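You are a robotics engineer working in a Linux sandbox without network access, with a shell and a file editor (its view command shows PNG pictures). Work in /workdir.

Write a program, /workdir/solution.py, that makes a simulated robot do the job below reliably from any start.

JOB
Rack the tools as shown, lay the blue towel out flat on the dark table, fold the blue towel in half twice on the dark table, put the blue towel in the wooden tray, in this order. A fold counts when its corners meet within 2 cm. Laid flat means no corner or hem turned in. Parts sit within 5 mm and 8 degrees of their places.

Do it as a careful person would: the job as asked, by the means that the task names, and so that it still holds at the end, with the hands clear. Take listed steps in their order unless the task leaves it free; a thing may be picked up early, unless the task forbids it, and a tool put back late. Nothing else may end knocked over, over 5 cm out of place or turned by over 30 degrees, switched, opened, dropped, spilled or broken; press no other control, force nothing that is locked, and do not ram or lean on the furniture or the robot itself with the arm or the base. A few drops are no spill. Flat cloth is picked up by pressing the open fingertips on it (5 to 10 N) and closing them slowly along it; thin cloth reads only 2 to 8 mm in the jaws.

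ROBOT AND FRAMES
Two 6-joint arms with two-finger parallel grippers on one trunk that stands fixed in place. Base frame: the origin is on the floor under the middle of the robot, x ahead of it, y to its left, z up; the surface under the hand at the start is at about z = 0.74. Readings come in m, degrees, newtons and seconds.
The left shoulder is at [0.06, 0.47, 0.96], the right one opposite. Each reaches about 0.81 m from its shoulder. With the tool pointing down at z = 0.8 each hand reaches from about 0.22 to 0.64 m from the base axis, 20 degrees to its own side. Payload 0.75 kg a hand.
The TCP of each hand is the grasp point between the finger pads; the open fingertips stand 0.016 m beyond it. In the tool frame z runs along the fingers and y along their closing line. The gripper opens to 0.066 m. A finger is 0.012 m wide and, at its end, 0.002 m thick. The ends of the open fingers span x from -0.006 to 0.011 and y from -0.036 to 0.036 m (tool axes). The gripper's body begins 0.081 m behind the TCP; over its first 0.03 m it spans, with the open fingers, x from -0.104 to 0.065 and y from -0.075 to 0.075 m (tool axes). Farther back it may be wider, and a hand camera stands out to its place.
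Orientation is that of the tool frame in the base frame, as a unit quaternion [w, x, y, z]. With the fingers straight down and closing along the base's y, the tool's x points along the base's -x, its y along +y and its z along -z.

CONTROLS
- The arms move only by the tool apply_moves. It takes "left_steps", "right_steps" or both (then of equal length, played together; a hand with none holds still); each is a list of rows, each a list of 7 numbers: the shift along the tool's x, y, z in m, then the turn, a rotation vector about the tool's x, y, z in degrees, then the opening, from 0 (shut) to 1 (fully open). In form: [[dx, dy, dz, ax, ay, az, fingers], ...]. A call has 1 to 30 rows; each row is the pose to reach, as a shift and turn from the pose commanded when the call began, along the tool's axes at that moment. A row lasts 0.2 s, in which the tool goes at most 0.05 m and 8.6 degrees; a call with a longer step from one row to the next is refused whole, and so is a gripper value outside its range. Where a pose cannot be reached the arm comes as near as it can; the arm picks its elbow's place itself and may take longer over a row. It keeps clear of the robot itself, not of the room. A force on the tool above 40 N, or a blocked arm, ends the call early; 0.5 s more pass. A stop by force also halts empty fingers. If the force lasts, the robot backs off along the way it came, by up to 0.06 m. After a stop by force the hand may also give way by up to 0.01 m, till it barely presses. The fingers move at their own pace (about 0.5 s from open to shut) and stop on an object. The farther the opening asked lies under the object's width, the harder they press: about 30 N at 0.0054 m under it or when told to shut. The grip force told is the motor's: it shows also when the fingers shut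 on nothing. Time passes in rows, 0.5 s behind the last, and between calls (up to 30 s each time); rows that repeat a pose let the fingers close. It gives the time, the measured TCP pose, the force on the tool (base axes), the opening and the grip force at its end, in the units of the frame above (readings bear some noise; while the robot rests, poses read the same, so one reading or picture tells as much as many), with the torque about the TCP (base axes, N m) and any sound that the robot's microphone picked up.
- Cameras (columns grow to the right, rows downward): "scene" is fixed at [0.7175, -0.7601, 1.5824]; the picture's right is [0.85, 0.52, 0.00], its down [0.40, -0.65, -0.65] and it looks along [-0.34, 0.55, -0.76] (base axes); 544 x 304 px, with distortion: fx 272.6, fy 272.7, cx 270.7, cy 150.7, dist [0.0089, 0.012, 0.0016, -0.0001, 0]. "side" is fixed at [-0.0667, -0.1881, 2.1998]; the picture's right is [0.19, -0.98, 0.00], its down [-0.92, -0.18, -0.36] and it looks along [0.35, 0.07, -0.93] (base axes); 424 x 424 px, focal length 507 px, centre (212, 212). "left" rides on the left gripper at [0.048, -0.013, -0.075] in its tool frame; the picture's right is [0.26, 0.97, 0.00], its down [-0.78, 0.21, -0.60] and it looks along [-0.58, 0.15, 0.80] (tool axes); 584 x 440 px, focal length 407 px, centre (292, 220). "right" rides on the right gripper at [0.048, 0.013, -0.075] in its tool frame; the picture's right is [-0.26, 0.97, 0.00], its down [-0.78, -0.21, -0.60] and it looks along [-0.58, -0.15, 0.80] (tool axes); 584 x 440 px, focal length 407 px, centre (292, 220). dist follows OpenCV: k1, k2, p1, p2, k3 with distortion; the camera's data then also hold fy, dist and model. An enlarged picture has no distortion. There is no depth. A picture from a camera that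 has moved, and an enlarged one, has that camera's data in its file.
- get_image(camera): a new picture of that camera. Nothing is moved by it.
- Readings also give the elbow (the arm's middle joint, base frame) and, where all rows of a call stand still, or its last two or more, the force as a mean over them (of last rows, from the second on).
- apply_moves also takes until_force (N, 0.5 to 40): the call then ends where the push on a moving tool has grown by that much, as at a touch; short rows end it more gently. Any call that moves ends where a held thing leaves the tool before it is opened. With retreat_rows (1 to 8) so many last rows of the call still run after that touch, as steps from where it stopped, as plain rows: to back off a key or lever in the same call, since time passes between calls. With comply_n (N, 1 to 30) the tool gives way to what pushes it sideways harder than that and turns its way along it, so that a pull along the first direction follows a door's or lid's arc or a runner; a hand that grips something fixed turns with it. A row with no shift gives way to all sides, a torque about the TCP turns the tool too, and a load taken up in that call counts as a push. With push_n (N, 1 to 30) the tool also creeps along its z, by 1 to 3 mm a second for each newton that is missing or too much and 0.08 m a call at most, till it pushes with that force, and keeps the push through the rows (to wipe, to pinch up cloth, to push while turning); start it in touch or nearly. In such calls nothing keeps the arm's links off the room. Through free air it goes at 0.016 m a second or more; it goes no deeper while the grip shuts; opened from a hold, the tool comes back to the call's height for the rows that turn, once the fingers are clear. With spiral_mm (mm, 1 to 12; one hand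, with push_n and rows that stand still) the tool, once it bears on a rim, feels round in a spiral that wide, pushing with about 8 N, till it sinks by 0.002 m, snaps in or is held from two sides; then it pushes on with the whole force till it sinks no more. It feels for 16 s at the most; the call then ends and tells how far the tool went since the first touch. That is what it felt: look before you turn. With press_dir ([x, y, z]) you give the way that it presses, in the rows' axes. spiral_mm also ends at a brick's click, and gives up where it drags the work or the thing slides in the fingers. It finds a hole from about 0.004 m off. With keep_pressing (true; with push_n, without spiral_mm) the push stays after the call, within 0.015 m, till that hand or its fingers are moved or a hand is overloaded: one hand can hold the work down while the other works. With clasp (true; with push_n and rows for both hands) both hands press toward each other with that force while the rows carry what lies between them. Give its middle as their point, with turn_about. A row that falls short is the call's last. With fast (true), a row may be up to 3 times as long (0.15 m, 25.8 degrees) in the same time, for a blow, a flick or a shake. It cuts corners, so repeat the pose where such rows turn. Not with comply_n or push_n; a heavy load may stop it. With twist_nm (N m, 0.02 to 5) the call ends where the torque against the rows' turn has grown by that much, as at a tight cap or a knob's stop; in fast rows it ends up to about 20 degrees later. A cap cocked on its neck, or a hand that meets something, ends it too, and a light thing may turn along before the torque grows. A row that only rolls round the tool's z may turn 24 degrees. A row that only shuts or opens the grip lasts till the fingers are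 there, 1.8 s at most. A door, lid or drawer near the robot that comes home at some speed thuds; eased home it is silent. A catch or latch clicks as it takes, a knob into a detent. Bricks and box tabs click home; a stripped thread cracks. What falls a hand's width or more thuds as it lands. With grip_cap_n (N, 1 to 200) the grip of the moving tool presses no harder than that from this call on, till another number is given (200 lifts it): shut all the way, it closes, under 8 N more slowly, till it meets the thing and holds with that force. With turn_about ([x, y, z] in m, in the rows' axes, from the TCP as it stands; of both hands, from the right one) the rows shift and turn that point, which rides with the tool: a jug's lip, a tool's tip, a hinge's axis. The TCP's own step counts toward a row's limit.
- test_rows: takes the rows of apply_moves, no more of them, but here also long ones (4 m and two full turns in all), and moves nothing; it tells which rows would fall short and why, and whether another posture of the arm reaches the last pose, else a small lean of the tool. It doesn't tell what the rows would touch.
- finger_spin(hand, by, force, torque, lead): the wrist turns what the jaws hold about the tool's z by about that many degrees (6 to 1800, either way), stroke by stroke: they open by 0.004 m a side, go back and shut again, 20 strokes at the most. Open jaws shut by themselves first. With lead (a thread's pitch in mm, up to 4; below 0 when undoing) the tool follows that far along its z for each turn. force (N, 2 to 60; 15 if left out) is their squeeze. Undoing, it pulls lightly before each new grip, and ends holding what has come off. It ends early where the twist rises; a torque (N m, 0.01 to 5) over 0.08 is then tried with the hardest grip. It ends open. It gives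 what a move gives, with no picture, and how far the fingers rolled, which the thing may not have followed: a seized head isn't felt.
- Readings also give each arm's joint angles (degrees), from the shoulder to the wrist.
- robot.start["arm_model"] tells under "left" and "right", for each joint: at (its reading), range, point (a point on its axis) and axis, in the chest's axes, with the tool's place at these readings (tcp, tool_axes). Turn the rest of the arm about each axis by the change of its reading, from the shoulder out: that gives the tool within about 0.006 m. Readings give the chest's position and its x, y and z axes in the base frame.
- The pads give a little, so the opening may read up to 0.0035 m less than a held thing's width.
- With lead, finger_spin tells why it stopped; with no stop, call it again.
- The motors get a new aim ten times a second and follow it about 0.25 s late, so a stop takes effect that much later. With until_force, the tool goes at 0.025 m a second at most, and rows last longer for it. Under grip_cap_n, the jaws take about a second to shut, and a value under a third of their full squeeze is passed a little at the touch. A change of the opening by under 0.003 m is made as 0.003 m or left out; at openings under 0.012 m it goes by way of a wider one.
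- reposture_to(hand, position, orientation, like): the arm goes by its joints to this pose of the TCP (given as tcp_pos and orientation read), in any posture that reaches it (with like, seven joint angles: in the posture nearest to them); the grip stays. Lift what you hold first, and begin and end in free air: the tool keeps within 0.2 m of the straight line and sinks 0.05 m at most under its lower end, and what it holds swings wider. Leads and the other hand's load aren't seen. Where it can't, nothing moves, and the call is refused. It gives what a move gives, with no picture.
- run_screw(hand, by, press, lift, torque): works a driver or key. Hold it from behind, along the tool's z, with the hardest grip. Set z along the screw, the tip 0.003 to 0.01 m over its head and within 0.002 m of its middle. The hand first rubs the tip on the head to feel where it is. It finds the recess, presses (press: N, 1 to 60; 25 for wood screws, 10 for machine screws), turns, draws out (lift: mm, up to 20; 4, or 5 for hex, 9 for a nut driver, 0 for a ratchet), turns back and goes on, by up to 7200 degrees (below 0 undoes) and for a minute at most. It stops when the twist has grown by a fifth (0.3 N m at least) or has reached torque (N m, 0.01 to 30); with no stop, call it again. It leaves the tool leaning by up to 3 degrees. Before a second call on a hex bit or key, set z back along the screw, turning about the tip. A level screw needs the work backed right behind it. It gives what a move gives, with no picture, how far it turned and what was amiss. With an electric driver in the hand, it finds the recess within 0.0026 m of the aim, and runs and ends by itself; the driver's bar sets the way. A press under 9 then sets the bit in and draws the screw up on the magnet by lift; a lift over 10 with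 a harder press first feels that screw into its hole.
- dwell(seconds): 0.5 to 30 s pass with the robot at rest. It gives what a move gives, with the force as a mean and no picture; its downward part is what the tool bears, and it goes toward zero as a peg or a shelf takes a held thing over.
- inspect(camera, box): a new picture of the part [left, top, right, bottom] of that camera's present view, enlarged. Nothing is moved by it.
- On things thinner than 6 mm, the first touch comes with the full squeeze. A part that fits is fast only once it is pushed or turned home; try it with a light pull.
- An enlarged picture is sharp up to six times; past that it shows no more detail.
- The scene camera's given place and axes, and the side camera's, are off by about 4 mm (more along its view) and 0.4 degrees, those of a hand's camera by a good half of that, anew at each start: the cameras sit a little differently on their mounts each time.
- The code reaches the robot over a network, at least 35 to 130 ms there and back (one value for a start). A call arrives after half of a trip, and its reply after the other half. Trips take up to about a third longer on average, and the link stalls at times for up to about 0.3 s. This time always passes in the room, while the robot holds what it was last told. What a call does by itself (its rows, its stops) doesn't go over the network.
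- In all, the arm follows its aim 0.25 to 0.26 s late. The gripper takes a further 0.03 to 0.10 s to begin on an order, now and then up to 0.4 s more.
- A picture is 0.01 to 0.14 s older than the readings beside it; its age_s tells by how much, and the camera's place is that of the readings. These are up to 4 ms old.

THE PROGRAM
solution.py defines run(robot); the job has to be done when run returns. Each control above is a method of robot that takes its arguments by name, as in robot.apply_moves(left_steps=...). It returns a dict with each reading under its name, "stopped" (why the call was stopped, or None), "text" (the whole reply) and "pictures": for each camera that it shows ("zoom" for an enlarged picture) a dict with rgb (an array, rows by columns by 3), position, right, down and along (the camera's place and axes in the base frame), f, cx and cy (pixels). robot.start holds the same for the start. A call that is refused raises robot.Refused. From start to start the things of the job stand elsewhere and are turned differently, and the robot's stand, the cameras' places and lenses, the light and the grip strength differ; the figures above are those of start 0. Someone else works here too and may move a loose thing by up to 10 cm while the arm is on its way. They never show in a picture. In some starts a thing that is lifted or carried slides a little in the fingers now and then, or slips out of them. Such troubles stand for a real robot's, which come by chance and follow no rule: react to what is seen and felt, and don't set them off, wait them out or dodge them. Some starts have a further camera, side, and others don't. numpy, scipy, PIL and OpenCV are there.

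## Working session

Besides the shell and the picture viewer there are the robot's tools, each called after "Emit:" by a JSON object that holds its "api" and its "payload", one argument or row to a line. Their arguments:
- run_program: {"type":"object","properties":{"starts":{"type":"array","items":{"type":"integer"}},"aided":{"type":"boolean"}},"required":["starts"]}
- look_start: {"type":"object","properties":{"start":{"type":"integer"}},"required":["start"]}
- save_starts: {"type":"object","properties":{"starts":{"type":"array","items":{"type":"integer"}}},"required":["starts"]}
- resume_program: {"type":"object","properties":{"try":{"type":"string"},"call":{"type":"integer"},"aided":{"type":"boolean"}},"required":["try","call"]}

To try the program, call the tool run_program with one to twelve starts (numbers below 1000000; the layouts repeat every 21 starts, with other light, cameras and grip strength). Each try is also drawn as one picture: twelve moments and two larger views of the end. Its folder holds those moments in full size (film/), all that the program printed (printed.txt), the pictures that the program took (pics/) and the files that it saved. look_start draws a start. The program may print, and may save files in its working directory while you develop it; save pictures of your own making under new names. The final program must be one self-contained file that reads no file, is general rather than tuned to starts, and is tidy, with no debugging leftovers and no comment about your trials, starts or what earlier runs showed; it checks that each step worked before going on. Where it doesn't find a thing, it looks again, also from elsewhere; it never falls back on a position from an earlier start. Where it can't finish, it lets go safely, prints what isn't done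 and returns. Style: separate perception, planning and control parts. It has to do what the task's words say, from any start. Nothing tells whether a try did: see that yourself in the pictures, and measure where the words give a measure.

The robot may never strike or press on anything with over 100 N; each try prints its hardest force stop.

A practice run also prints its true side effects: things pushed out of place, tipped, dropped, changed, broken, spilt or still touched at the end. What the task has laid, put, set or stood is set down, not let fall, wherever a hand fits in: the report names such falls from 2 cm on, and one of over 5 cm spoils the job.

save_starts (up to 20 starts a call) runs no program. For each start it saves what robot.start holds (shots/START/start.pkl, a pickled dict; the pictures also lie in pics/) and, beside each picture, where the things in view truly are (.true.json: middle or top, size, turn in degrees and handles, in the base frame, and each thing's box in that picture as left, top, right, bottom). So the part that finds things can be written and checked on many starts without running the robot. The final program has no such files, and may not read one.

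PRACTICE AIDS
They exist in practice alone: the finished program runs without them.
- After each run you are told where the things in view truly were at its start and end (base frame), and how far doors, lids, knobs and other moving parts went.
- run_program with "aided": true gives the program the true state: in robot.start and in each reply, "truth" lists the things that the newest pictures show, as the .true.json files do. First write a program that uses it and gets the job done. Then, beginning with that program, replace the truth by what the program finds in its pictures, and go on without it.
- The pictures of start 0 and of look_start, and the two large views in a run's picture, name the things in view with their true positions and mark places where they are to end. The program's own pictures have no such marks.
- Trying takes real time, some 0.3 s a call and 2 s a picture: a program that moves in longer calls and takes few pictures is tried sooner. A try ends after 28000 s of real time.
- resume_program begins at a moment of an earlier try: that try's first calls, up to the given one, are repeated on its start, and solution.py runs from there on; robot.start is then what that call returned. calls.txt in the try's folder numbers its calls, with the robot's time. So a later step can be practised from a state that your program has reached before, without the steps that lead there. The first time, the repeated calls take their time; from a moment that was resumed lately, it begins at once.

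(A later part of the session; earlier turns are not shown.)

```bash
cd /workdir; wc -l src/*.py exp/*.py; cat src/q_rack.py
```

```text
   297 src/a_geometry.py
   217 src/b_views.py
   103 src/c_things.py
   170 src/d_thing_sight.py
   211 src/e_towel_sight.py
   163 src/g_planning.py
   125 src/h_towel_plan.py
    96 src/i_rack_plan.py
   269 src/m_control.py
    93 src/p_survey.py
   193 src/q_rack.py
   390 src/r_towel.py
    48 exp/base.py
    17 exp/calib.py
    21 exp/cl1.py
    13 exp/cl2.py
    13 exp/cl3.py
    19 exp/cl4.py
    10 exp/cl5.py
    10 exp/cl6.py
    14 exp/cl7.py
    34 exp/ctl.py
    54 exp/dev.py
     8 exp/dev2.py
    65 exp/dev3.py
    20 exp/e1.py
    18 exp/e2.py
     6 exp/e3.py
    26 exp/g1.py
    13 exp/j1.py
    29 exp/p1.py
     6 exp/r1.py
    25 exp/t1.py
  2796 total
# ======================================================================================
# Control: racking the tools
# ======================================================================================

# Shifts from a seat's estimated place at which a part is tried, one after the other.
SEAT_SEARCH = np.vstack([np.zeros((2, 2)), 0.0018 * direction(np.arange(0.0, 720.0, 144.0)), 0.0033 * direction(np.arange(36.0, 756.0, 144.0))])


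class Hold:
    """A part in a hand. Its pose in the tool frame follows the changes that the hand's pictures show."""

    def __init__(self, name, hand, held, view):
        self.name, self.hand, self.held = name, hand, held
        self.shape, self.pivot = SHAPES[name], PARTS[name].pivot
        self.seen = align_held(self.shape, held, self.pivot, view, 0.0015)

    def update(self, view):
        before = self.seen.pose
        unmoved = fit_of(self.shape, within(view.tool, before), [view])
        starts = [(0.0, 0.001)] + [(drop, 0.003) for drop in (0.0, 0.007, 0.014, 0.021) if unmoved < 0.75 * self.seen.fit]
        found = max((align_held(self.shape, Pose(before.p - drop * view.tool.R[2], before.R), self.pivot, view, slide) for drop, slide in starts),
                    key=lambda found: found.fit)
        self.log = '%.2f %.2f %.2f' % (self.seen.fit, unmoved, found.fit)  #DEV
        if found.fit > max(unmoved + 0.12, 0.7 * self.seen.fit):
            R = found.pose.R @ before.R.T
            self.held, self.seen = within(Pose(found.pose.p - R @ before.p, R), self.held), found


class Racking:
    """Brings the parts to their seats one by one."""

    def __init__(self, body, things):
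        self.body, self.arms, self.planners = body, body.arms, body.planners
        self.things, self.poses = things, things.poses
        self.racked = []

    def check_grip(self, hand, name):
        if not 0.55 * PARTS[name].width < self.arms[hand].width < PARTS[name].width + 0.006:
            raise Slip

    def hover(self, hand, tool, opening):
        self.body.travel({hand: self.body.models[hand].inverse(tool)}, hold=2, grips={hand: opening}, gap=0.02,
                         opening=max(opening, self.arms[hand].width))

    def rise(self, hand, height):
        """Go plumb up, as far as the joints allow of this height."""
        arm = self.arms[hand]
        ease = arm.model.ease(arm.model.straight(arm.joints, raised(arm.pose, height)))
        self.body.steer(hand, raised(arm.pose, height * np.cumprod(ease[1:] > min(ease[0], 0.0) - 1.0).mean()))

    def sight(self, name, view, shift):
        """Note the standing thing's place afresh from this view."""
        found = align_standing(SHAPES[name], self.poses[name], [view], shift)
        note('sight', name, round(found.fit, 2), (found.pose.p - self.poses[name].p) * 1e3)  #DEV
        if found.fit < LEAST_FIT[name]:
            raise Slip
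        self.things.put(name, found.pose)

    def look_past(self, hold, update=True):
        """A view from the hand, with its part marked as blocking it; first see how that lies in the fingers now."""
        self.check_grip(hold.hand, hold.name)
        view = self.body.look(hold.hand)
        if update:
            was = hold.held  #DEV
            hold.update(view)
            now = hold.held; note('held', hold.log, *(() if now is was else (((now.p + now.R @ hold.pivot - was.p - was.R @ hold.pivot) * 1e3).round(1), to_rotvec(now.R @ was.R.T).round(1), told(self.body, hold.name, within(view.tool, now)))))  #DEV
        self.planners[hold.hand].load = load_of(hold.name, hold.held)
        view.hide(outline_of(hold.shape, within(view.tool, hold.held)), 3)
        return view

    def pick(self, name, move):
        """Take the part from where it stands, and lift it."""
        hand, part, arm = move.hand, PARTS[name], self.arms[move.hand]

        def grasp():
            return tool_for(name, self.poses[name], move.held, move.spin)

        self.hover(hand, raised(grasp(), HOVER + 0.01), opening_for(name, PICK_SPARE))
        self.sight(name, self.body.look(hand), 0.004)
        entry = TIP_LENGTH - (move.held.p + move.held.R @ part.pivot)[2] + SHAPES[name].height - part.pivot[2] + 0.002
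        self.body.steer(hand, raised(grasp(), entry + 0.016))
        self.sight(name, self.body.look(hand), 0.002)
        self.body.home_in(hand, raised(grasp(), entry), (arm.width - part.width) / 4)
        if self.body.sink(hand, grasp(), 4.5)[0] > 0.004:
            self.rise(hand, HOVER)
            raise Slip
        self.body.set_grips({hand: part.width + 0.002}, grip_cap_n=NO_CAP)
        self.body.set_grips({hand: 0.0})
        self.check_grip(hand, name)
        held = relative(arm.pose, self.poses[name])
        hold = Hold(name, hand, Pose(held.p - [0.0, (held.p + held.R @ part.pivot)[1], 0.0], held.R), self.body.look(hand))
        note('gripped %.4f fit %.2f' % (arm.width, hold.seen.fit), ((hold.seen.pose.p + hold.seen.pose.R @ part.pivot - hold.held.p - hold.held.R @ part.pivot) * 1e3).round(1), told(self.body, name, within(arm.pose, hold.held)))  #DEV
        self.things.forget(name)
        self.rise(hand, HOVER)
        self.look_past(hold)
        return hold

    def move_stand(self, pose):
        """Note a new place of the stand, with what is in it."""
        before = self.poses["stand"]
        for name in ["stand"] + self.racked:
            self.things.put(name, within(pose, relative(before, self.poses[name])))

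    def follow_stand(self, view):
        """Note the stand's place afresh if the view shows it clearly. Returns False if it is plainly not there."""
        for name in self.racked:
            view.hide(outline_of(SHAPES[name], self.poses[name]), 3)
        shown = view.sees(outline_of(SHAPES["stand"], self.poses["stand"])).sum()
        found = align_standing(SHAPES["stand"], self.poses["stand"], [view], 0.0012)
        note('stand %.2f %d' % (found.fit, shown), ((found.pose.p - self.poses['stand'].p) * 1e3).round(1), told(self.body, 'stand', found.pose))  #DEV
        if found.fit > 0.6 and shown > 15:
            self.move_stand(found.pose)
        return found.fit > 0.3 or shown < 60

    def find_stand(self):
        """Look for the stand round its last place."""
        group = {name: self.poses[name] for name in ["stand"] + self.racked}
        for name in self.racked:
            self.things.forget(name)
        found = self.things.relocate("stand", group["stand"].p, 0.16 * bool(self.racked)) and self.poses["stand"]
        self.poses.update(group)
        self.move_stand(found or group["stand"])

    def insert(self, hold, shift):
        """Bring the held part over its seat, and down into it. Returns whether it has gone home."""
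        name, hand, part = hold.name, hold.hand, PARTS[hold.name]
        spin = placing_spin(self.planners[hand], name, seat_of(name, self.poses), hold.held)[0]

        def home():
            seat = seat_of(name, self.poses)
            return tool_for(name, Pose(seat.p + at_height(shift, 0.0), seat.R), hold.held, spin)

        self.hover(hand, raised(home(), part.depth + 0.033), 0.0)
        if not self.follow_stand(self.look_past(hold)):
            self.find_stand()
            return False
        self.body.steer(hand, raised(home(), part.depth + 0.018))
        self.follow_stand(self.look_past(hold, update=False))
        self.body.home_in(hand, raised(home(), part.depth), 0.0008)
        self.check_grip(hand, name)
        self.body.look(hand); note('above', offset(self.body, name))  #DEV
        left, click = self.body.sink(hand, home(), 32.0 if part.clicks else 4.5, 0.01)
        self.body.look(hand); note('in %.1f' % (left * 1e3), click, offset(self.body, name))  #DEV
        if click or abs(left) < 0.45 * min(part.depth, 0.011):
            return True
        self.rise(hand, part.depth + 0.03 - left)
        return False

    def let_go(self, hand, name):
        self.planners[hand].load = np.zeros((0, 4))
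        self.body.set_grips({hand: opening_for(name, 0.005)})
        self.rise(hand, HOVER + 0.01)

    def is_seated(self, name, hand):
        """Whether the part shows at its seat, from where the hand is or else from a better place."""
        self.things.put(name, seat_of(name, self.poses))
        self.racked.append(name)
        for pitch in (None, 10.0, 25.0)[PARTS[name].free_axis != 2:]:
            view = self.body.look(hand) if pitch is None else self.things.view_of(self.poses[name].p, 0.24, pitch)
            if view is None:
                continue
            found = align_standing(SHAPES[name], self.poses[name], [view], 0.002)
            if pitch is not None:
                self.follow_stand(view)
            off = found.pose.p - seat_of(name, self.poses).p
            note('check %.2f' % found.fit, (off @ self.poses['stand'].R * 1e3).round(1), told(self.body, name, found.pose), 'SEAT', seated(self.body, name))  #DEV
            if found.fit > LEAST_FIT[name] and length(off) < 0.006:
                self.things.put(name, found.pose)
                return True
        self.racked.remove(name)
        return False

    def rack(self, name):
        for _ in range(4):
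            move = plan_move(self.planners, name, self.poses[name], seat_of(name, self.poses))
            if move is None:
                raise Trouble("the %s cannot be brought to its place" % name)
            note('== RACK', name, move.hand, move.spin, round(move.cost, 1), 'tilt %.0f' % np.degrees(np.arccos(-move.held.R[2, 2])))  #DEV
            try:
                hold = self.pick(name, move)
                if not any(self.insert(hold, shift) for shift in SEAT_SEARCH):
                    raise Trouble("the %s does not go into its place" % name)
                self.let_go(move.hand, name)
                if self.is_seated(name, move.hand):
                    return
            except Slip:
                note('SLIP', traceback.format_exc().split('\n')[-5].strip(), self.arms[move.hand].width, self.body.robot.truth.get(NAMES[name]))  #DEV
                self.planners[move.hand].load = np.zeros((0, 4))
            if not self.things.relocate(name, self.poses[name].p if name in self.poses else self.arms[move.hand].pose.p):
                raise Trouble("the %s is not found" % name)
        raise Trouble("the %s does not stay in its place" % name)
```

```bash
cd /workdir; cat src/m_control.py
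```

```text
# ======================================================================================
# Control: moving the arms
# ======================================================================================

NO_CAP = 200.0  # the grip cap that leaves the full squeeze
SLACK = np.array([0.12, 0.85, 0.37, 0.1, 0.15, 0.1])  # how far each joint's friction lets it trail its command, either way
JOINT_STIFFNESS = 4.0  # N m a degree
TOOL_STIFFNESS = 800.0  # N a metre, upward


class Arm:
    """What is known of one arm: its model, the joint angles last commanded and the latest readings."""

    def __init__(self, hand, start):
        self.hand = hand
        self.model = ArmModel(hand, start)
        self.take_readings(start)
        self.command = self.joints
        self.command_known = True
        self.slack, self.sag = np.zeros((2, 6))
        self.grip = self.width

    def take_readings(self, reply):
        w, x, y, z = reply[self.hand + "_orientation"]
        self.read = Pose(np.array(reply[self.hand + "_tcp_pos"]), Rotation.from_quat([x, y, z, w]).as_matrix())
        self.angles = [float(angle) for angle in reply[self.hand + "_joint angles"]]
        self.force = np.array(reply.get(self.hand + "_mean force", reply[self.hand + "_force"]))
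        self.width = reply[self.hand + "_gripper_width"]
        self.squeeze = reply[self.hand + "_finger_force"]

    @property
    def joints(self):
        return self.model.true_joints(self.read, self.angles)

    @property
    def command(self):
        """The true joint angles that the arm would have without the sag and friction of its joints."""
        return self._sent + self.model.errors[:6]

    @command.setter
    def command(self, q):
        self._sent = q - self.model.errors[:6]

    @property
    def pose(self):
        """Where the tool truly is."""
        return self.model.forward(self.joints)

    @property
    def aim(self):
        return self.model.forward(self.command)

    @property
    def fingertip(self):
        return self.pose.p + self.pose.R @ FINGERTIP

    def allowing_for_lag(self, target):
        """The aim that brings the tool to the target if it keeps its present lag."""
        pose, aim = self.pose, self.aim
        return Pose(target.p + aim.p - pose.p, aim.R @ pose.R.T @ target.R)

    def take_commands(self, path):
        """Note the commands that were just run. Over short moves the sag is averaged, since each ends a little off by chance."""
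        weight = 1.0 if np.abs(path[-1] - self.command).max() > 4.0 else 0.75
        for step in np.diff(np.vstack([self.command, path]), axis=0):
            self.slack = np.clip(self.slack + step, -SLACK, SLACK)
        self.command = path[-1]
        self.sag += weight * (self.command - self.slack - self.joints - self.sag)

    def leading(self, target):
        """Commands that take up the joints' slack at once and then lead the tool straight to the target."""
        path = self.model.straight(self.joints, target)
        way = path[-1] - (self.command - self.slack - self.sag)
        return np.vstack([self.command, path + self.sag + np.where(np.abs(way) > 0.06, np.sign(way) * SLACK, self.slack)])

    def give_under(self, force):
        """How far the commands have to run ahead of the joints for a push of this force straight down."""
        heights = self.model.forward(self.joints + 0.01 * np.vstack([np.zeros(6), np.eye(6)])).p[:, 2]
        return force * (heights[0] - heights[1:]) / np.radians(0.01) / JOINT_STIFFNESS

    def rows(self, path, grips):
        p, R = self.model.forward(self._sent)
        poses = self.model.forward(path - self.model.errors[:6])
        shifts, turns = (poses.p - p) @ R, to_rotvec(R.T @ poses.R)
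        return np.column_stack([shifts, turns, np.clip(grips / MAX_OPENING, 0.0, 1.0)]).tolist()


def eased(count):
    """Fractions of a way for so many rows, with a gentle start and end."""
    speed = np.minimum(np.minimum(np.arange(count) + 1, count - np.arange(count)), 2.5)
    return np.cumsum(speed) / speed.sum()


def resampled(path, fractions):
    return np.stack([np.interp(fractions, np.linspace(0.0, 1.0, len(path)), column) for column in path.T], -1)


class Body:
    """Both arms and the cameras. All poses and angles are true ones; the readings' errors are dealt with here."""

    ROW_TIME = 0.2

    def __init__(self, robot):
        self.robot = robot
        self.room = Room()
        self.arms = {hand: Arm(hand, robot.start) for hand in HANDS}
        self.models = {hand: arm.model for hand, arm in self.arms.items()}
        self.planners = {hand: Planner(self.arms[hand], self.arms[OTHER[hand]], self.room) for hand in HANDS}
        self.fixed_cameras = [name for name in robot.start["pictures"] if name not in HANDS]
        self.reply = robot.start

    def _call(self, name, **arguments):
        self.reply = getattr(self.robot, name)(**arguments)
        for arm in self.arms.values():
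            arm.take_readings(self.reply)

    def look(self, camera):
        """A new view, with the robot's own parts marked as blocked."""
        picture = self.robot.get_image(camera=camera)["pictures"][camera]
        view = View(picture, self.models[camera], self.arms[camera].width) if camera in HANDS else View(picture)
        for hand, arm in self.arms.items():
            if hand != camera:
                view.hide_balls(*arm.model.balls(arm.joints, arm.width))
        return view

    def wait(self, seconds):
        self._call("dwell", seconds=seconds)

    def play(self, rows, grips=None, **how):
        """Run rows of joint angles, the same number for each hand. Returns whether all of them were run."""
        count = len(next(iter(rows.values())))
        grips = {hand: np.broadcast_to((grips or {}).get(hand, self.arms[hand].grip), count) for hand in rows}
        for part in np.array_split(np.arange(count), -(-count // 30)):
            steps = {hand + "_steps": self.arms[hand].rows(rows[hand][part], grips[hand][part]) for hand in rows}
            self._call("apply_moves", **steps, **how)
            cut_short = bool(self.reply["stopped"]) or any("out of reach" in key for key in self.reply)
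            for hand in rows:
                arm = self.arms[hand]
                arm.grip = float(grips[hand][part[-1]])
                arm.take_commands(rows[hand][part])
                if cut_short:
                    arm.command, arm.command_known, arm.sag = arm.joints, False, np.zeros(6)
                elif "push_n" in how:
                    aim = arm.aim
                    way = aim.R @ how.get("press_dir", (0.0, 0.0, 1.0))
                    crept = way * ((arm.pose.p - aim.p) @ way + 0.003)
                    arm.command, arm.command_known = arm.model.inverse(Pose(aim.p + crept, aim.R)), False
            if cut_short:
                return False
        return True

    def follow(self, paths, speed=0.2, hold=0, grips=None, **how):
        """Lead the hands along their paths in step, at this speed at the most, and stay for some rows."""
        fine = np.linspace(0.0, 1.0, 129)
        costs = np.full(128, 1e-4)
        for hand, path in paths.items():
            q = resampled(path, fine)
            p, R = self.models[hand].forward(q)
            costs = np.max([costs, length(np.diff(p, axis=0)) / (speed * self.ROW_TIME), np.abs(np.diff(q, axis=0)).max(1) / 12.0,
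                            length(to_rotvec(np.swapaxes(R[:-1], 1, 2) @ R[1:])) / 7.8], 0)
        count = int(np.ceil(costs.sum()))
        while np.diff(eased(count), prepend=0.0).max() * costs.sum() > 1.0:
            count += 1
        stations = np.interp(np.append(eased(count), [1.0] * hold) * costs.sum(), np.append(0.0, np.cumsum(costs)), fine)
        return self.play({hand: resampled(path, stations) for hand, path in paths.items()}, grips, **how)

    def glide(self, goals, speed=0.2, hold=0, grips=None):
        """Go straight to these postures."""
        paths = {hand: self.models[hand].glide(self.arms[hand].command, goal) for hand, goal in goals.items()}
        return self.follow(paths, speed, hold, grips)

    def travel(self, goals, speed=0.2, hold=0, grips=None, gap=0.03, **how):
        """Go to these postures by free routes; both arms at once if they keep clear of each other that way."""
        for hand in goals:
            self.regain_command(hand)
        if len(goals) == 2:
            paths = {hand: self.planners[hand].route(goal, gap, other=False, **how) for hand, goal in goals.items()}
            apart = [self.planners["left"].clearance(paths["left"], other=other, **how) for other in (paths["right"], False)]
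            if (apart[0] >= np.minimum(apart[1], min(apart[0][0], apart[0][-1], 0.03))).all():
                return self.follow(paths, speed, hold, grips)
        order = sorted(goals, key=lambda hand: -self.planners[hand].clearance(goals[hand], **how))
        return all([self.follow({hand: self.planners[hand].route(goals[hand], gap, **how)}, speed, hold, grips) for hand in order])

    def shift(self, aims, speed=0.1, hold=0, grips=None, **how):
        """Move the aims straight to poses nearby."""
        paths = {hand: self.models[hand].straight(self.arms[hand].command, aim) for hand, aim in aims.items()}
        for hand, path in paths.items():
            if np.abs(np.diff(path, axis=0)).max() > 20.0:
                paths[hand] = self.models[hand].glide(self.arms[hand].command, path[-1])
        return self.follow(paths, speed, hold, grips, **how)

    def lift(self, hands, height, speed=0.1, **how):
        """Raise the hands by this height, or by as much of it as their joints allow."""
        aims = {}
        for hand in hands:
            arm = self.arms[hand]
            ease = arm.model.ease(arm.model.straight(arm.command, raised(arm.aim, height)))
            aims[hand] = raised(arm.aim, height * np.cumprod(ease[1:] > min(ease[0], 0.0) - 1.0).mean())
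        return self.shift(aims, speed, **how)

    def settle(self, targets, speed=0.08, **how):
        """Move so that the tools, not just their aims, come to the targets."""
        return self.shift({hand: self.arms[hand].allowing_for_lag(t) for hand, t in targets.items()}, speed, 1, **how)

    def steer(self, hand, target, speed=0.08):
        """Bring the tool straight to a target nearby, as exactly as the joints' friction allows."""
        return self.follow({hand: self.arms[hand].leading(target)}, speed, 1)

    def home_in(self, hand, target, tolerance):
        """Come down to just over the target, and try for a while to get plumb over it within the tolerance."""
        for count, height in enumerate((0.009, 0.0045, 0.004, 0.0035, 0.003, 0.003)):
            if count < 2 or length((self.arms[hand].pose.p - target.p)[:2]) > tolerance:
                self.steer(hand, raised(target, height))
                miss(self, hand, raised(target, height))  #DEV

    def sink(self, hand, goal, force, beyond=0.0):
        """Go plumb down to the goal or so far beyond, pushing with up to this force or till something clicks; then ease off.

        Returns how far over the goal the tool stays, and whether there was a click.
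        """
        arm, push, click = self.arms[hand], 0.0, False
        for _ in range(25):
            height, more = arm.pose.p[2] - goal.p[2], min(4.0, force + 0.5 - push)
            if click or push >= force or height < 0.0015 - beyond:
                break
            if push > 2.5:
                plumb = 0.6 * (arm.model.inverse(raised(goal, height)) - arm.joints)
                went = self.follow({hand: np.array([arm.command, arm.command + plumb + arm.give_under(more)])}, 0.08, 1)
            else:
                push, more = push / 2, min(more, TOOL_STIFFNESS * (height + beyond))
                went = self.steer(hand, raised(goal, height - more / TOOL_STIFFNESS))
            push = max(push + more - TOOL_STIFFNESS * (height - (arm.pose.p[2] - goal.p[2])), 0.0) * went
            click = "snap" in (self.reply.get("heard") or "")
            miss(self, hand, goal, 'push %.0f' % push)  #DEV
            if not went:
                break
        if push > 2.5:
            self.follow({hand: np.array([arm.command, arm.command - arm.give_under(push)])}, 0.08, 1)
            miss(self, hand, goal, 'eased')  #DEV
        return arm.pose.p[2] - goal.p[2], click

    def set_grips(self, grips, rows=1, **how):
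        """Open or shut the fingers evenly over so many rows, the arms at rest."""
        t = np.arange(1, rows + 1) / rows
        ramps = {hand: self.arms[hand].grip + t * (grip - self.arms[hand].grip) for hand, grip in grips.items()}
        return self.play({hand: np.tile(self.arms[hand].command, (rows, 1)) for hand in grips}, ramps, **how)

    def pushing(self, hands, force, way=-UP):
        """What a call needs to push with this force: one hand this way, two hands each along its fingers."""
        first, *others = hands
        return {"push_n": force} if others else {"push_n": force, "press_dir": (self.arms[first].aim.R.T @ way).tolist()}

    def press(self, hands, force, rows, way=-UP, **how):
        """Creep on till the tools push with that force."""
        return self.set_grips({hand: self.arms[hand].grip for hand in hands}, rows, **self.pushing(hands, force, way), **how)

    def regain_command(self, hand):
        """In free air, give the arm an absolute pose again after a call that ended at an unknown one."""
        arm = self.arms[hand]
        if not arm.command_known:
            pose = raised(arm.read, 0.008)
            x, y, z, w = Rotation.from_matrix(pose.R).as_quat()
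            try:
                self._call("reposture_to", hand=hand, position=pose.p.tolist(), orientation=[w, x, y, z], like=arm.angles)
            except self.robot.Refused:
                return
            arm.command, arm.command_known = arm.model.inverse(pose) + arm.model.errors[:6], True
```

```bash
cd /workdir; cat src/i_rack_plan.py src/p_survey.py src/c_things.py
```

```text
# ======================================================================================
# Planning: taking and placing the tools
# ======================================================================================

# How a part is held: its pivot (own frame) lies on the tool's z, so far beyond the TCP, the first choice being the safer.
# It may turn about the free axis.
# It ends on its support, with its origin so high over that one's, after going down by the depth from where it first fits in.
Part = namedtuple("Part", "pivot beyond width free_axis support height depth clicks")
PARTS = {  # in the leaflet's order
    "shaker": Part((0.0, 0.0, 0.093), (-0.004, 0.004), 0.060, 2, "stand", HOLE_FLOOR, STAND_TOP - HOLE_FLOOR, False),
    "strainer": Part((0.0, 0.0, 0.0425), (0.009,), 0.031, 2, "shaker", 0.090, 0.008, True),
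    "cap": Part((0.0, 0.0, 0.0135), (0.009,), 0.035, 2, "strainer", 0.0345, 0.0135, True),
    "jigger": Part((0.0, 0.0, 0.069), (0.0, 0.011), 0.043, 2, "stand", HOLE_FLOOR, STAND_TOP - HOLE_FLOOR, False),
    "muddler": Part((0.0, 0.0, 0.137), (0.0,), 0.025, 2, "stand", HOLE_FLOOR, STAND_TOP - HOLE_FLOOR, False),
    "spoon": Part((0.004, 0.0, SHAFT_Z), (0.011,), SHAFT_WIDTH, 0, "stand", FORK_SADDLE - REST_TOP, FORK_TOP - FORK_SADDLE, False),
}
STACK = ("stand", "shaker", "strainer", "cap")
HOVER = 0.045
PICK_SPARE = 0.009  # between each open finger and the part
IMPOSSIBLE = 1000.0  # a cost

Move = namedtuple("Move", "hand held spin cost")


def seat_of(name, poses):
    """Where the part is to end, given where its support is."""
    part = PARTS[name]
    support = poses[part.support]
    place = HOLES[name][:2] if name in HOLES else (0.0, FORK_Y if name == "spoon" else 0.0)
    return within(support, Pose(at_height(place, part.height), np.eye(3)))


def opening_for(name, spare):
    return min(PARTS[name].width + 2 * spare, MAX_OPENING)


def tool_for(name, pose, held, spin):
    """The tool pose at which the part, held so, has this pose but for the spin about its free axis."""
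    part = PARTS[name]
    R = pose.R @ turn(part.free_axis, spin) @ held.R.T
    return Pose(pose.p + pose.R @ part.pivot - R @ (held.p + held.R @ part.pivot), R)


def load_of(name, held):
    """Balls in the tool frame that cover the held part."""
    shape = SHAPES[name]
    if PARTS[name].free_axis == 2:
        balls = np.array([(0.0, 0.0, z, shape.radius_at(z) + 0.003) for z in np.linspace(0.008, shape.height - 0.008, 6)])
    else:
        balls = np.array([(x, 0.0, SHAFT_Z, 0.012) for x in np.linspace(-0.085, 0.085, 9)])
    return np.column_stack([held.p + balls[:, :3] @ held.R.T, balls[:, 3]])


def ways_to_hold(name):
    """Poses that the part may have in the tool frame, each with a cost."""
    part = PARTS[name]
    for (rank, beyond), tilt, flip in product(enumerate(part.beyond), np.arange(-24.0, 55.0, 6.0), (0.0,) if part.free_axis == 2 else (0.0, 180.0)):
        R = attitude(flip, tilt).T
        yield Pose(beyond * UP - R @ part.pivot, R), abs(tilt) / 20 + 2.0 * rank


def best_spin(planner, name, pose, held, spare):
    """The spin at which the hand has most room and ease at the pose and over it, and its cost."""
    spins = np.arange(-180.0, 180.0, 7.5) if PARTS[name].free_axis == 2 else np.arange(-15.0, 16.0, 3.0)
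    tools = tool_for(name, pose, held, spins)
    heights = np.linspace(0.0, HOVER + 0.005, 3)[:, None, None]
    q, ease = planner.usable(Pose(tools.p + heights * UP, np.broadcast_to(tools.R, (3,) + tools.R.shape)))
    gap = planner.clearance(q, opening_for(name, spare), below(name), touch_table=True, other=False, loaded=False).min(0)
    ease, bend = ease.min(0), planner.model.bend(q).min(0)
    cost = (np.maximum(0.018 - gap, 0.0) / 0.008) ** 2 + (np.maximum(50.0 - bend, 0.0) / 15) ** 2
    cost += 0.15 * np.maximum(12.0 - ease, 0.0) + np.abs(q[0, :, 5]) / 200 + (spins / 10) ** 2 * (PARTS[name].free_axis != 2)
    lack = np.maximum(1000.0 * (0.002 - gap), -ease)
    cost += np.where(lack > 0.0, IMPOSSIBLE * (1.0 + lack), 0.0)
    return spins[np.argmin(cost)], cost.min()


def below(name):
    """The part and what it is stacked on: the hand comes close to these by design."""
    return STACK[1:STACK.index(name) + 1] if name in STACK else (name,)


def placing_spin(planner, name, seat, held):
    return best_spin(planner, name, seat, held, 0.005)


def plan_move(planners, name, start, seat):
    """The best way for one hand to bring the part from its start to the seat; None if there is none."""
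    moves = []
    for (hand, planner), (held, cost) in product(planners.items(), ways_to_hold(name)):
        placing = placing_spin(planner, name, seat, held)[1]
        if placing < IMPOSSIBLE:
            spin, picking = best_spin(planner, name, start, held, PICK_SPARE)
            moves.append(Move(hand, held, spin, cost + placing + picking))
    return min((move for move in moves if move.cost < IMPOSSIBLE), key=lambda move: move.cost, default=None)


# ======================================================================================
# Control: first look round
# ======================================================================================

# Views for the calibration and the first search: spot on the table (y toward the hand's own
# side), yaw (toward that side), pitch, distance and lean.
SURVEY = (((0.46, 0.06), -55.0, 32.0, 0.42, 0.0),
          ((0.47, 0.16), -100.0, 18.0, 0.38, 10.0),
          ((0.42, 0.36), -120.0, 12.0, 0.38, -10.0),
          ((0.58, 0.26), -25.0, 28.0, 0.40, 12.0),
          ((0.38, 0.22), -20.0, 2.0, 0.34, -12.0),
          ((0.45, 0.44), 35.0, 15.0, 0.38, 0.0),
          ((0.55, 0.46), 0.0, 26.0, 0.40, -12.0),
          ((0.38, 0.50), -15.0, 10.0, 0.42, 0.0),
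          ((0.38, 0.48), -85.0, 10.0, 0.42, 0.0))


def survey(body):
    """Look over the table with both hands and calibrate the arms on those views."""
    views = []
    for (x, y), yaw, pitch, distance, lean in SURVEY:
        goals = {hand: model.inverse(model.looking_at((x, SIDE[hand] * y, TABLE_Z), SIDE[hand] * yaw, pitch, distance, SIDE[hand] * lean))
                 for hand, model in body.models.items()}
        body.glide(goals, hold=2, grips=dict.fromkeys(HANDS, MAX_OPENING))
        views += [body.look(hand) for hand in HANDS]
    matches = calibrate(body.models, views)
    body.room.wall_y = free_width(views)
    return views, matches


# Where on the table each thing is sought at first, as two corners, and the least fit by which it counts as seen.
TOOL_AREA = ((0.27, -0.15), (0.72, 0.66))
AREAS = dict(dict.fromkeys(SHAPES, TOOL_AREA), leaflet=((0.60, -0.20), (0.95, 0.60)), tray=((0.30, -0.65), (0.72, -0.05)))
LEAST_FIT = dict(dict.fromkeys(SHAPES, 0.5), stand=0.7, strainer=0.42)


class Things:
    """Where the rigid things are, as last seen; the room's solids follow."""

    def __init__(self, body):
        self.body, self.poses = body, {}

    def put(self, name, pose):
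        self.poses[name] = pose
        self.body.room.solids[name] = solids_of(SHAPES[name], pose)

    def forget(self, name):
        self.poses.pop(name, None)
        self.body.room.solids.pop(name, None)

    def view_of(self, target, distance, pitch=15.0, avoid=(), hands=HANDS):
        """A view from the nearer hand that can take it, or None."""
        for hand in sorted(hands, key=lambda hand: length(target - self.body.models[hand].shoulder)):
            planner = self.body.planners[hand]
            goal = planner.viewpoint(target, distance, pitch, avoid=avoid)
            if goal is not None:
                self.body.travel({hand: goal}, hold=2, grips=None if len(planner.load) else {hand: MAX_OPENING})
                return self.body.look(hand)
        return None

    def seek(self, name, views, area):
        """Whether the views show the thing standing in that area; if so, its pose is noted."""
        taken = [solid for other, solids in self.body.room.solids.items() if other != name for solid in solids]
        found = find(SHAPES[name], views, *area, taken)
        note('seek', name, found and (round(found.fit, 2), found.pose.p))  #DEV
        if found is None or found.fit < LEAST_FIT[name]:
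            return False
        self.put(name, found.pose)
        return True

    def search(self, names, views):
        """Find these things in the views, and look for the missing ones from further places. Returns those not found."""
        missing = [name for name in names if not self.seek(name, views, AREAS[name])]
        for pitch, along, out in product((25.0, 8.0), (0.75, 0.5, 0.25), (0.15, 0.7)):
            if not missing:
                break
            low, high = np.array(AREAS[missing[0]])
            view = self.view_of(at_height(low + (out, along) * (high - low), TABLE_Z), 0.36, pitch)
            views = views + [view] * (view is not None)
            missing = [name for name in missing if not (view and any(self.seek(name, some, AREAS[name]) for some in ([view], views)))]
        return missing

    def relocate(self, name, near, height=0.0):
        """Whether a thing that is not where it was is found again: round this place at first, else anywhere."""
        self.forget(name)
        self.body.room.solids[name] = [Solid(near, TABLE_Z + max(SHAPES[name].height, height), radius=0.1 + SHAPES[name].reach)]
        views = []
        for pitch in (12.0, 28.0):
            view = self.view_of(at_height(near, TABLE_Z), 0.36, pitch, [view.pose.p for view in views])
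            views += [view] * (view is not None)
        return (bool(views) and self.seek(name, views, (near[:2] - 0.14, near[:2] + 0.14))) or not self.search([name], views)


# ======================================================================================
# Perception: what the rigid things look like
# ======================================================================================

def line(a, b, spacing=0.005):
    """Points along a straight edge, each followed by the edge's direction."""
    a, b = np.array(a, float), np.array(b, float)
    count = max(int(length(b - a) / spacing), 1)
    return np.hstack([a + (np.arange(count)[:, None] + 0.5) / count * (b - a), np.tile(unit(b - a), (count, 1))])


def oval(centre, radii, spacing=0.003):
    """Points round a level ellipse, each followed by its direction there."""
    spokes = direction(np.linspace(0.0, 360.0, max(int(2 * np.pi * np.mean(radii) / spacing), 12), endpoint=False))
    return np.hstack([centre + at_height(spokes * radii, 0.0), at_height(unit(across(spokes) * radii), 0.0)])


def frame(half, z, spacing=0.005):
    """The four edges of a level rectangle round the origin."""
    corners = at_height(np.array([[1, 1], [-1, 1], [-1, -1], [1, -1]]) * half, z)
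    return np.vstack([line(a, b, spacing) for a, b in zip(corners, np.roll(corners, 1, 0))])


class Shape:
    """A thing's edges in its own frame, whose origin is under its middle on the table.

    It fills the blocks (x, y, half length, half width, rounding, height) and may stand at any yaw within the range.
    """

    def __init__(self, edges, blocks, yaws=(0.0, 360.0), red_spot=None):
        self.edges, self.blocks, self.yaws, self.red_spot = edges, blocks, yaws, red_spot
        self.level_edges = edges[np.abs(edges[:, 5]) < 1e-6]
        self.reach = length(edges[:, :2]).max()
        self.height = max(block[5] for block in blocks)

    def contour(self, eye):
        return self.edges


class TurnedShape(Shape):
    """A thing that is round about its upright axis. Its profile (radius, height) runs from the foot upward."""

    def __init__(self, profile, lid_rings=()):
        self.profile = np.array(profile)
        rising = self.profile[:np.argmax(self.profile[:, 1]) + 1]
        self.levels = np.linspace(0.0, rising[-1, 1], 40)
        self.radii = np.interp(self.levels, rising[:, 1], rising[:, 0])
        self.radius, self.foot_radius = self.profile[:, 0].max(), self.profile[0, 0]
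        self.normals = -across(unit(np.diff(self.profile, axis=0, prepend=[[0.0, 0.0]])))
        self.rings = [oval((0.0, 0.0, z), (r, r)) for r, z in self.profile[:-1]]
        self.lid = [oval((0.0, 0.0, rising[-1, 1]), (r, r)) for r in lid_rings]
        blocks = [(0.0, 0.0, 0.0, 0.0, r, z) for n, (r, z) in enumerate(rising) if r >= rising[n:, 0].max()]
        super().__init__(np.vstack(self.rings + self.lid), blocks, yaws=(0.0, 0.0))

    def radius_at(self, z):
        return np.interp(z, self.levels, self.radii)

    def contour(self, eye):
        """The outline and the sharp rims that show from this place."""
        parts = list(self.lid)
        for ring, start, end, before, normal in zip(self.rings, self.profile, self.profile[1:], self.normals, self.normals[1:]):
            outward = ring[:, :2] @ eye[:2] / start[0] - start[0]
            facing = [n[0] * outward + n[1] * (eye[2] - start[1]) > 0 for n in (before, normal)]
            parts.append(ring[facing[0] | facing[1] if before @ normal < 0.75 else facing[0] != facing[1]])
            lever, grazing = normal[0] * length(eye[:2]), normal @ start - normal[1] * eye[2]
            if abs(grazing) < lever:
                for side in (-1.0, 1.0):
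                    spoke = direction(bearing(eye) + side * np.degrees(np.arccos(grazing / lever)))
                    parts.append(line(at_height(start[0] * spoke, start[1]), at_height(end[0] * spoke, end[1]), 0.003))
        edges = np.vstack(parts)
        points = edges[:, None, :3]
        share = (self.levels - points[..., 2]) / (eye[2] - points[..., 2] + 1e-9)
        sights = points[..., :2] + share[..., None] * (eye[:2] - points[..., :2])
        return edges[~((share > 0.003) & (share < 1.0) & (length(sights) < self.radii - 0.0008) & (points[..., 2] < self.height)).any(1)]


STAND_HALF, STAND_TOP, HOLE_FLOOR = np.array([0.100, 0.048]), 0.032, 0.008
HOLES = {"shaker": (-0.062, 0.012, 0.0276), "jigger": (0.012, 0.012, 0.0202), "muddler": (0.072, 0.012, 0.0162)}
FORKS, FORK_Y, FORK_SADDLE, FORK_TOP = (-0.045, 0.035), -0.036, 0.044, 0.053
REST_TOP, SHAFT_THICKNESS, SHAFT_WIDTH = 0.016, 0.003, 0.006
SHAFT_Z = REST_TOP + SHAFT_THICKNESS / 2
KNOB = np.array([-0.086, 0.0, SHAFT_Z])

SHAPES = {
    "stand": Shape(np.vstack([frame(STAND_HALF, STAND_TOP)] + [oval((x, y, STAND_TOP), (r, r)) for x, y, r in HOLES.values()]),
                   [(0.0, 0.0, *STAND_HALF, 0.0, STAND_TOP)] + [(x, FORK_Y, 0.004, 0.010, 0.0, FORK_TOP) for x in FORKS]),
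    "shaker": TurnedShape([(0.0244, 0.0), (0.0302, 0.098), (0.0288, 0.098), (0.0287, 0.096)]),
    "strainer": TurnedShape([(0.0317, 0.0), (0.0317, 0.011), (0.0282, 0.020), (0.023, 0.029), (0.0154, 0.0334), (0.0154, 0.048), (0.0, 0.048)],
                            lid_rings=(0.0083, 0.0112)),
    "jigger": TurnedShape([(0.0187, 0.0), (0.012, 0.031), (0.0218, 0.073), (0.0207, 0.073), (0.0203, 0.071)]),
    "muddler": TurnedShape([(0.015, 0.0), (0.0147, 0.035), (0.0093, 0.084), (0.0126, 0.140), (0.0112, 0.147), (0.006, 0.152), (0.0, 0.152)]),
    "spoon": Shape(np.vstack([line((-0.079, y, REST_TOP + 0.0025), (0.061, y, REST_TOP + 0.0025)) for y in (-0.003, 0.003)]
                             + [oval(KNOB, (0.0076, 0.0058), 0.0015), oval((0.0775, 0.0, SHAFT_Z), (0.017, 0.012), 0.002)]),
                   [(0.0, 0.0, 0.094, 0.013, 0.0, 0.023)], red_spot=KNOB),
    "cap": TurnedShape([(0.0174, 0.0), (0.0174, 0.0185), (0.0151, 0.0228), (0.0, 0.0228)]),
    "leaflet": Shape(np.vstack([line((-0.21, y, z), (0.21, y, z), 0.01) for y, z in ((-0.096, 0.002), (0.0, 0.265))]
                               + [line((x, -0.096, 0.002), (x, 0.0, 0.265), 0.01) for x in (-0.21, 0.21)]),
                     [(0.0, 0.0, 0.215, 0.098 - 0.36 * z, 0.0, z + 0.033) for z in np.arange(8) * 0.033], yaws=(-150.0, -30.0)),
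    "tray": Shape(np.vstack([frame((0.125, 0.100), 0.030, 0.008), frame((0.119, 0.094), 0.030, 0.008)]),
                  [(0.0, 0.0, 0.125, 0.100, 0.0, 0.030)], yaws=(0.0, 180.0)),
}
```

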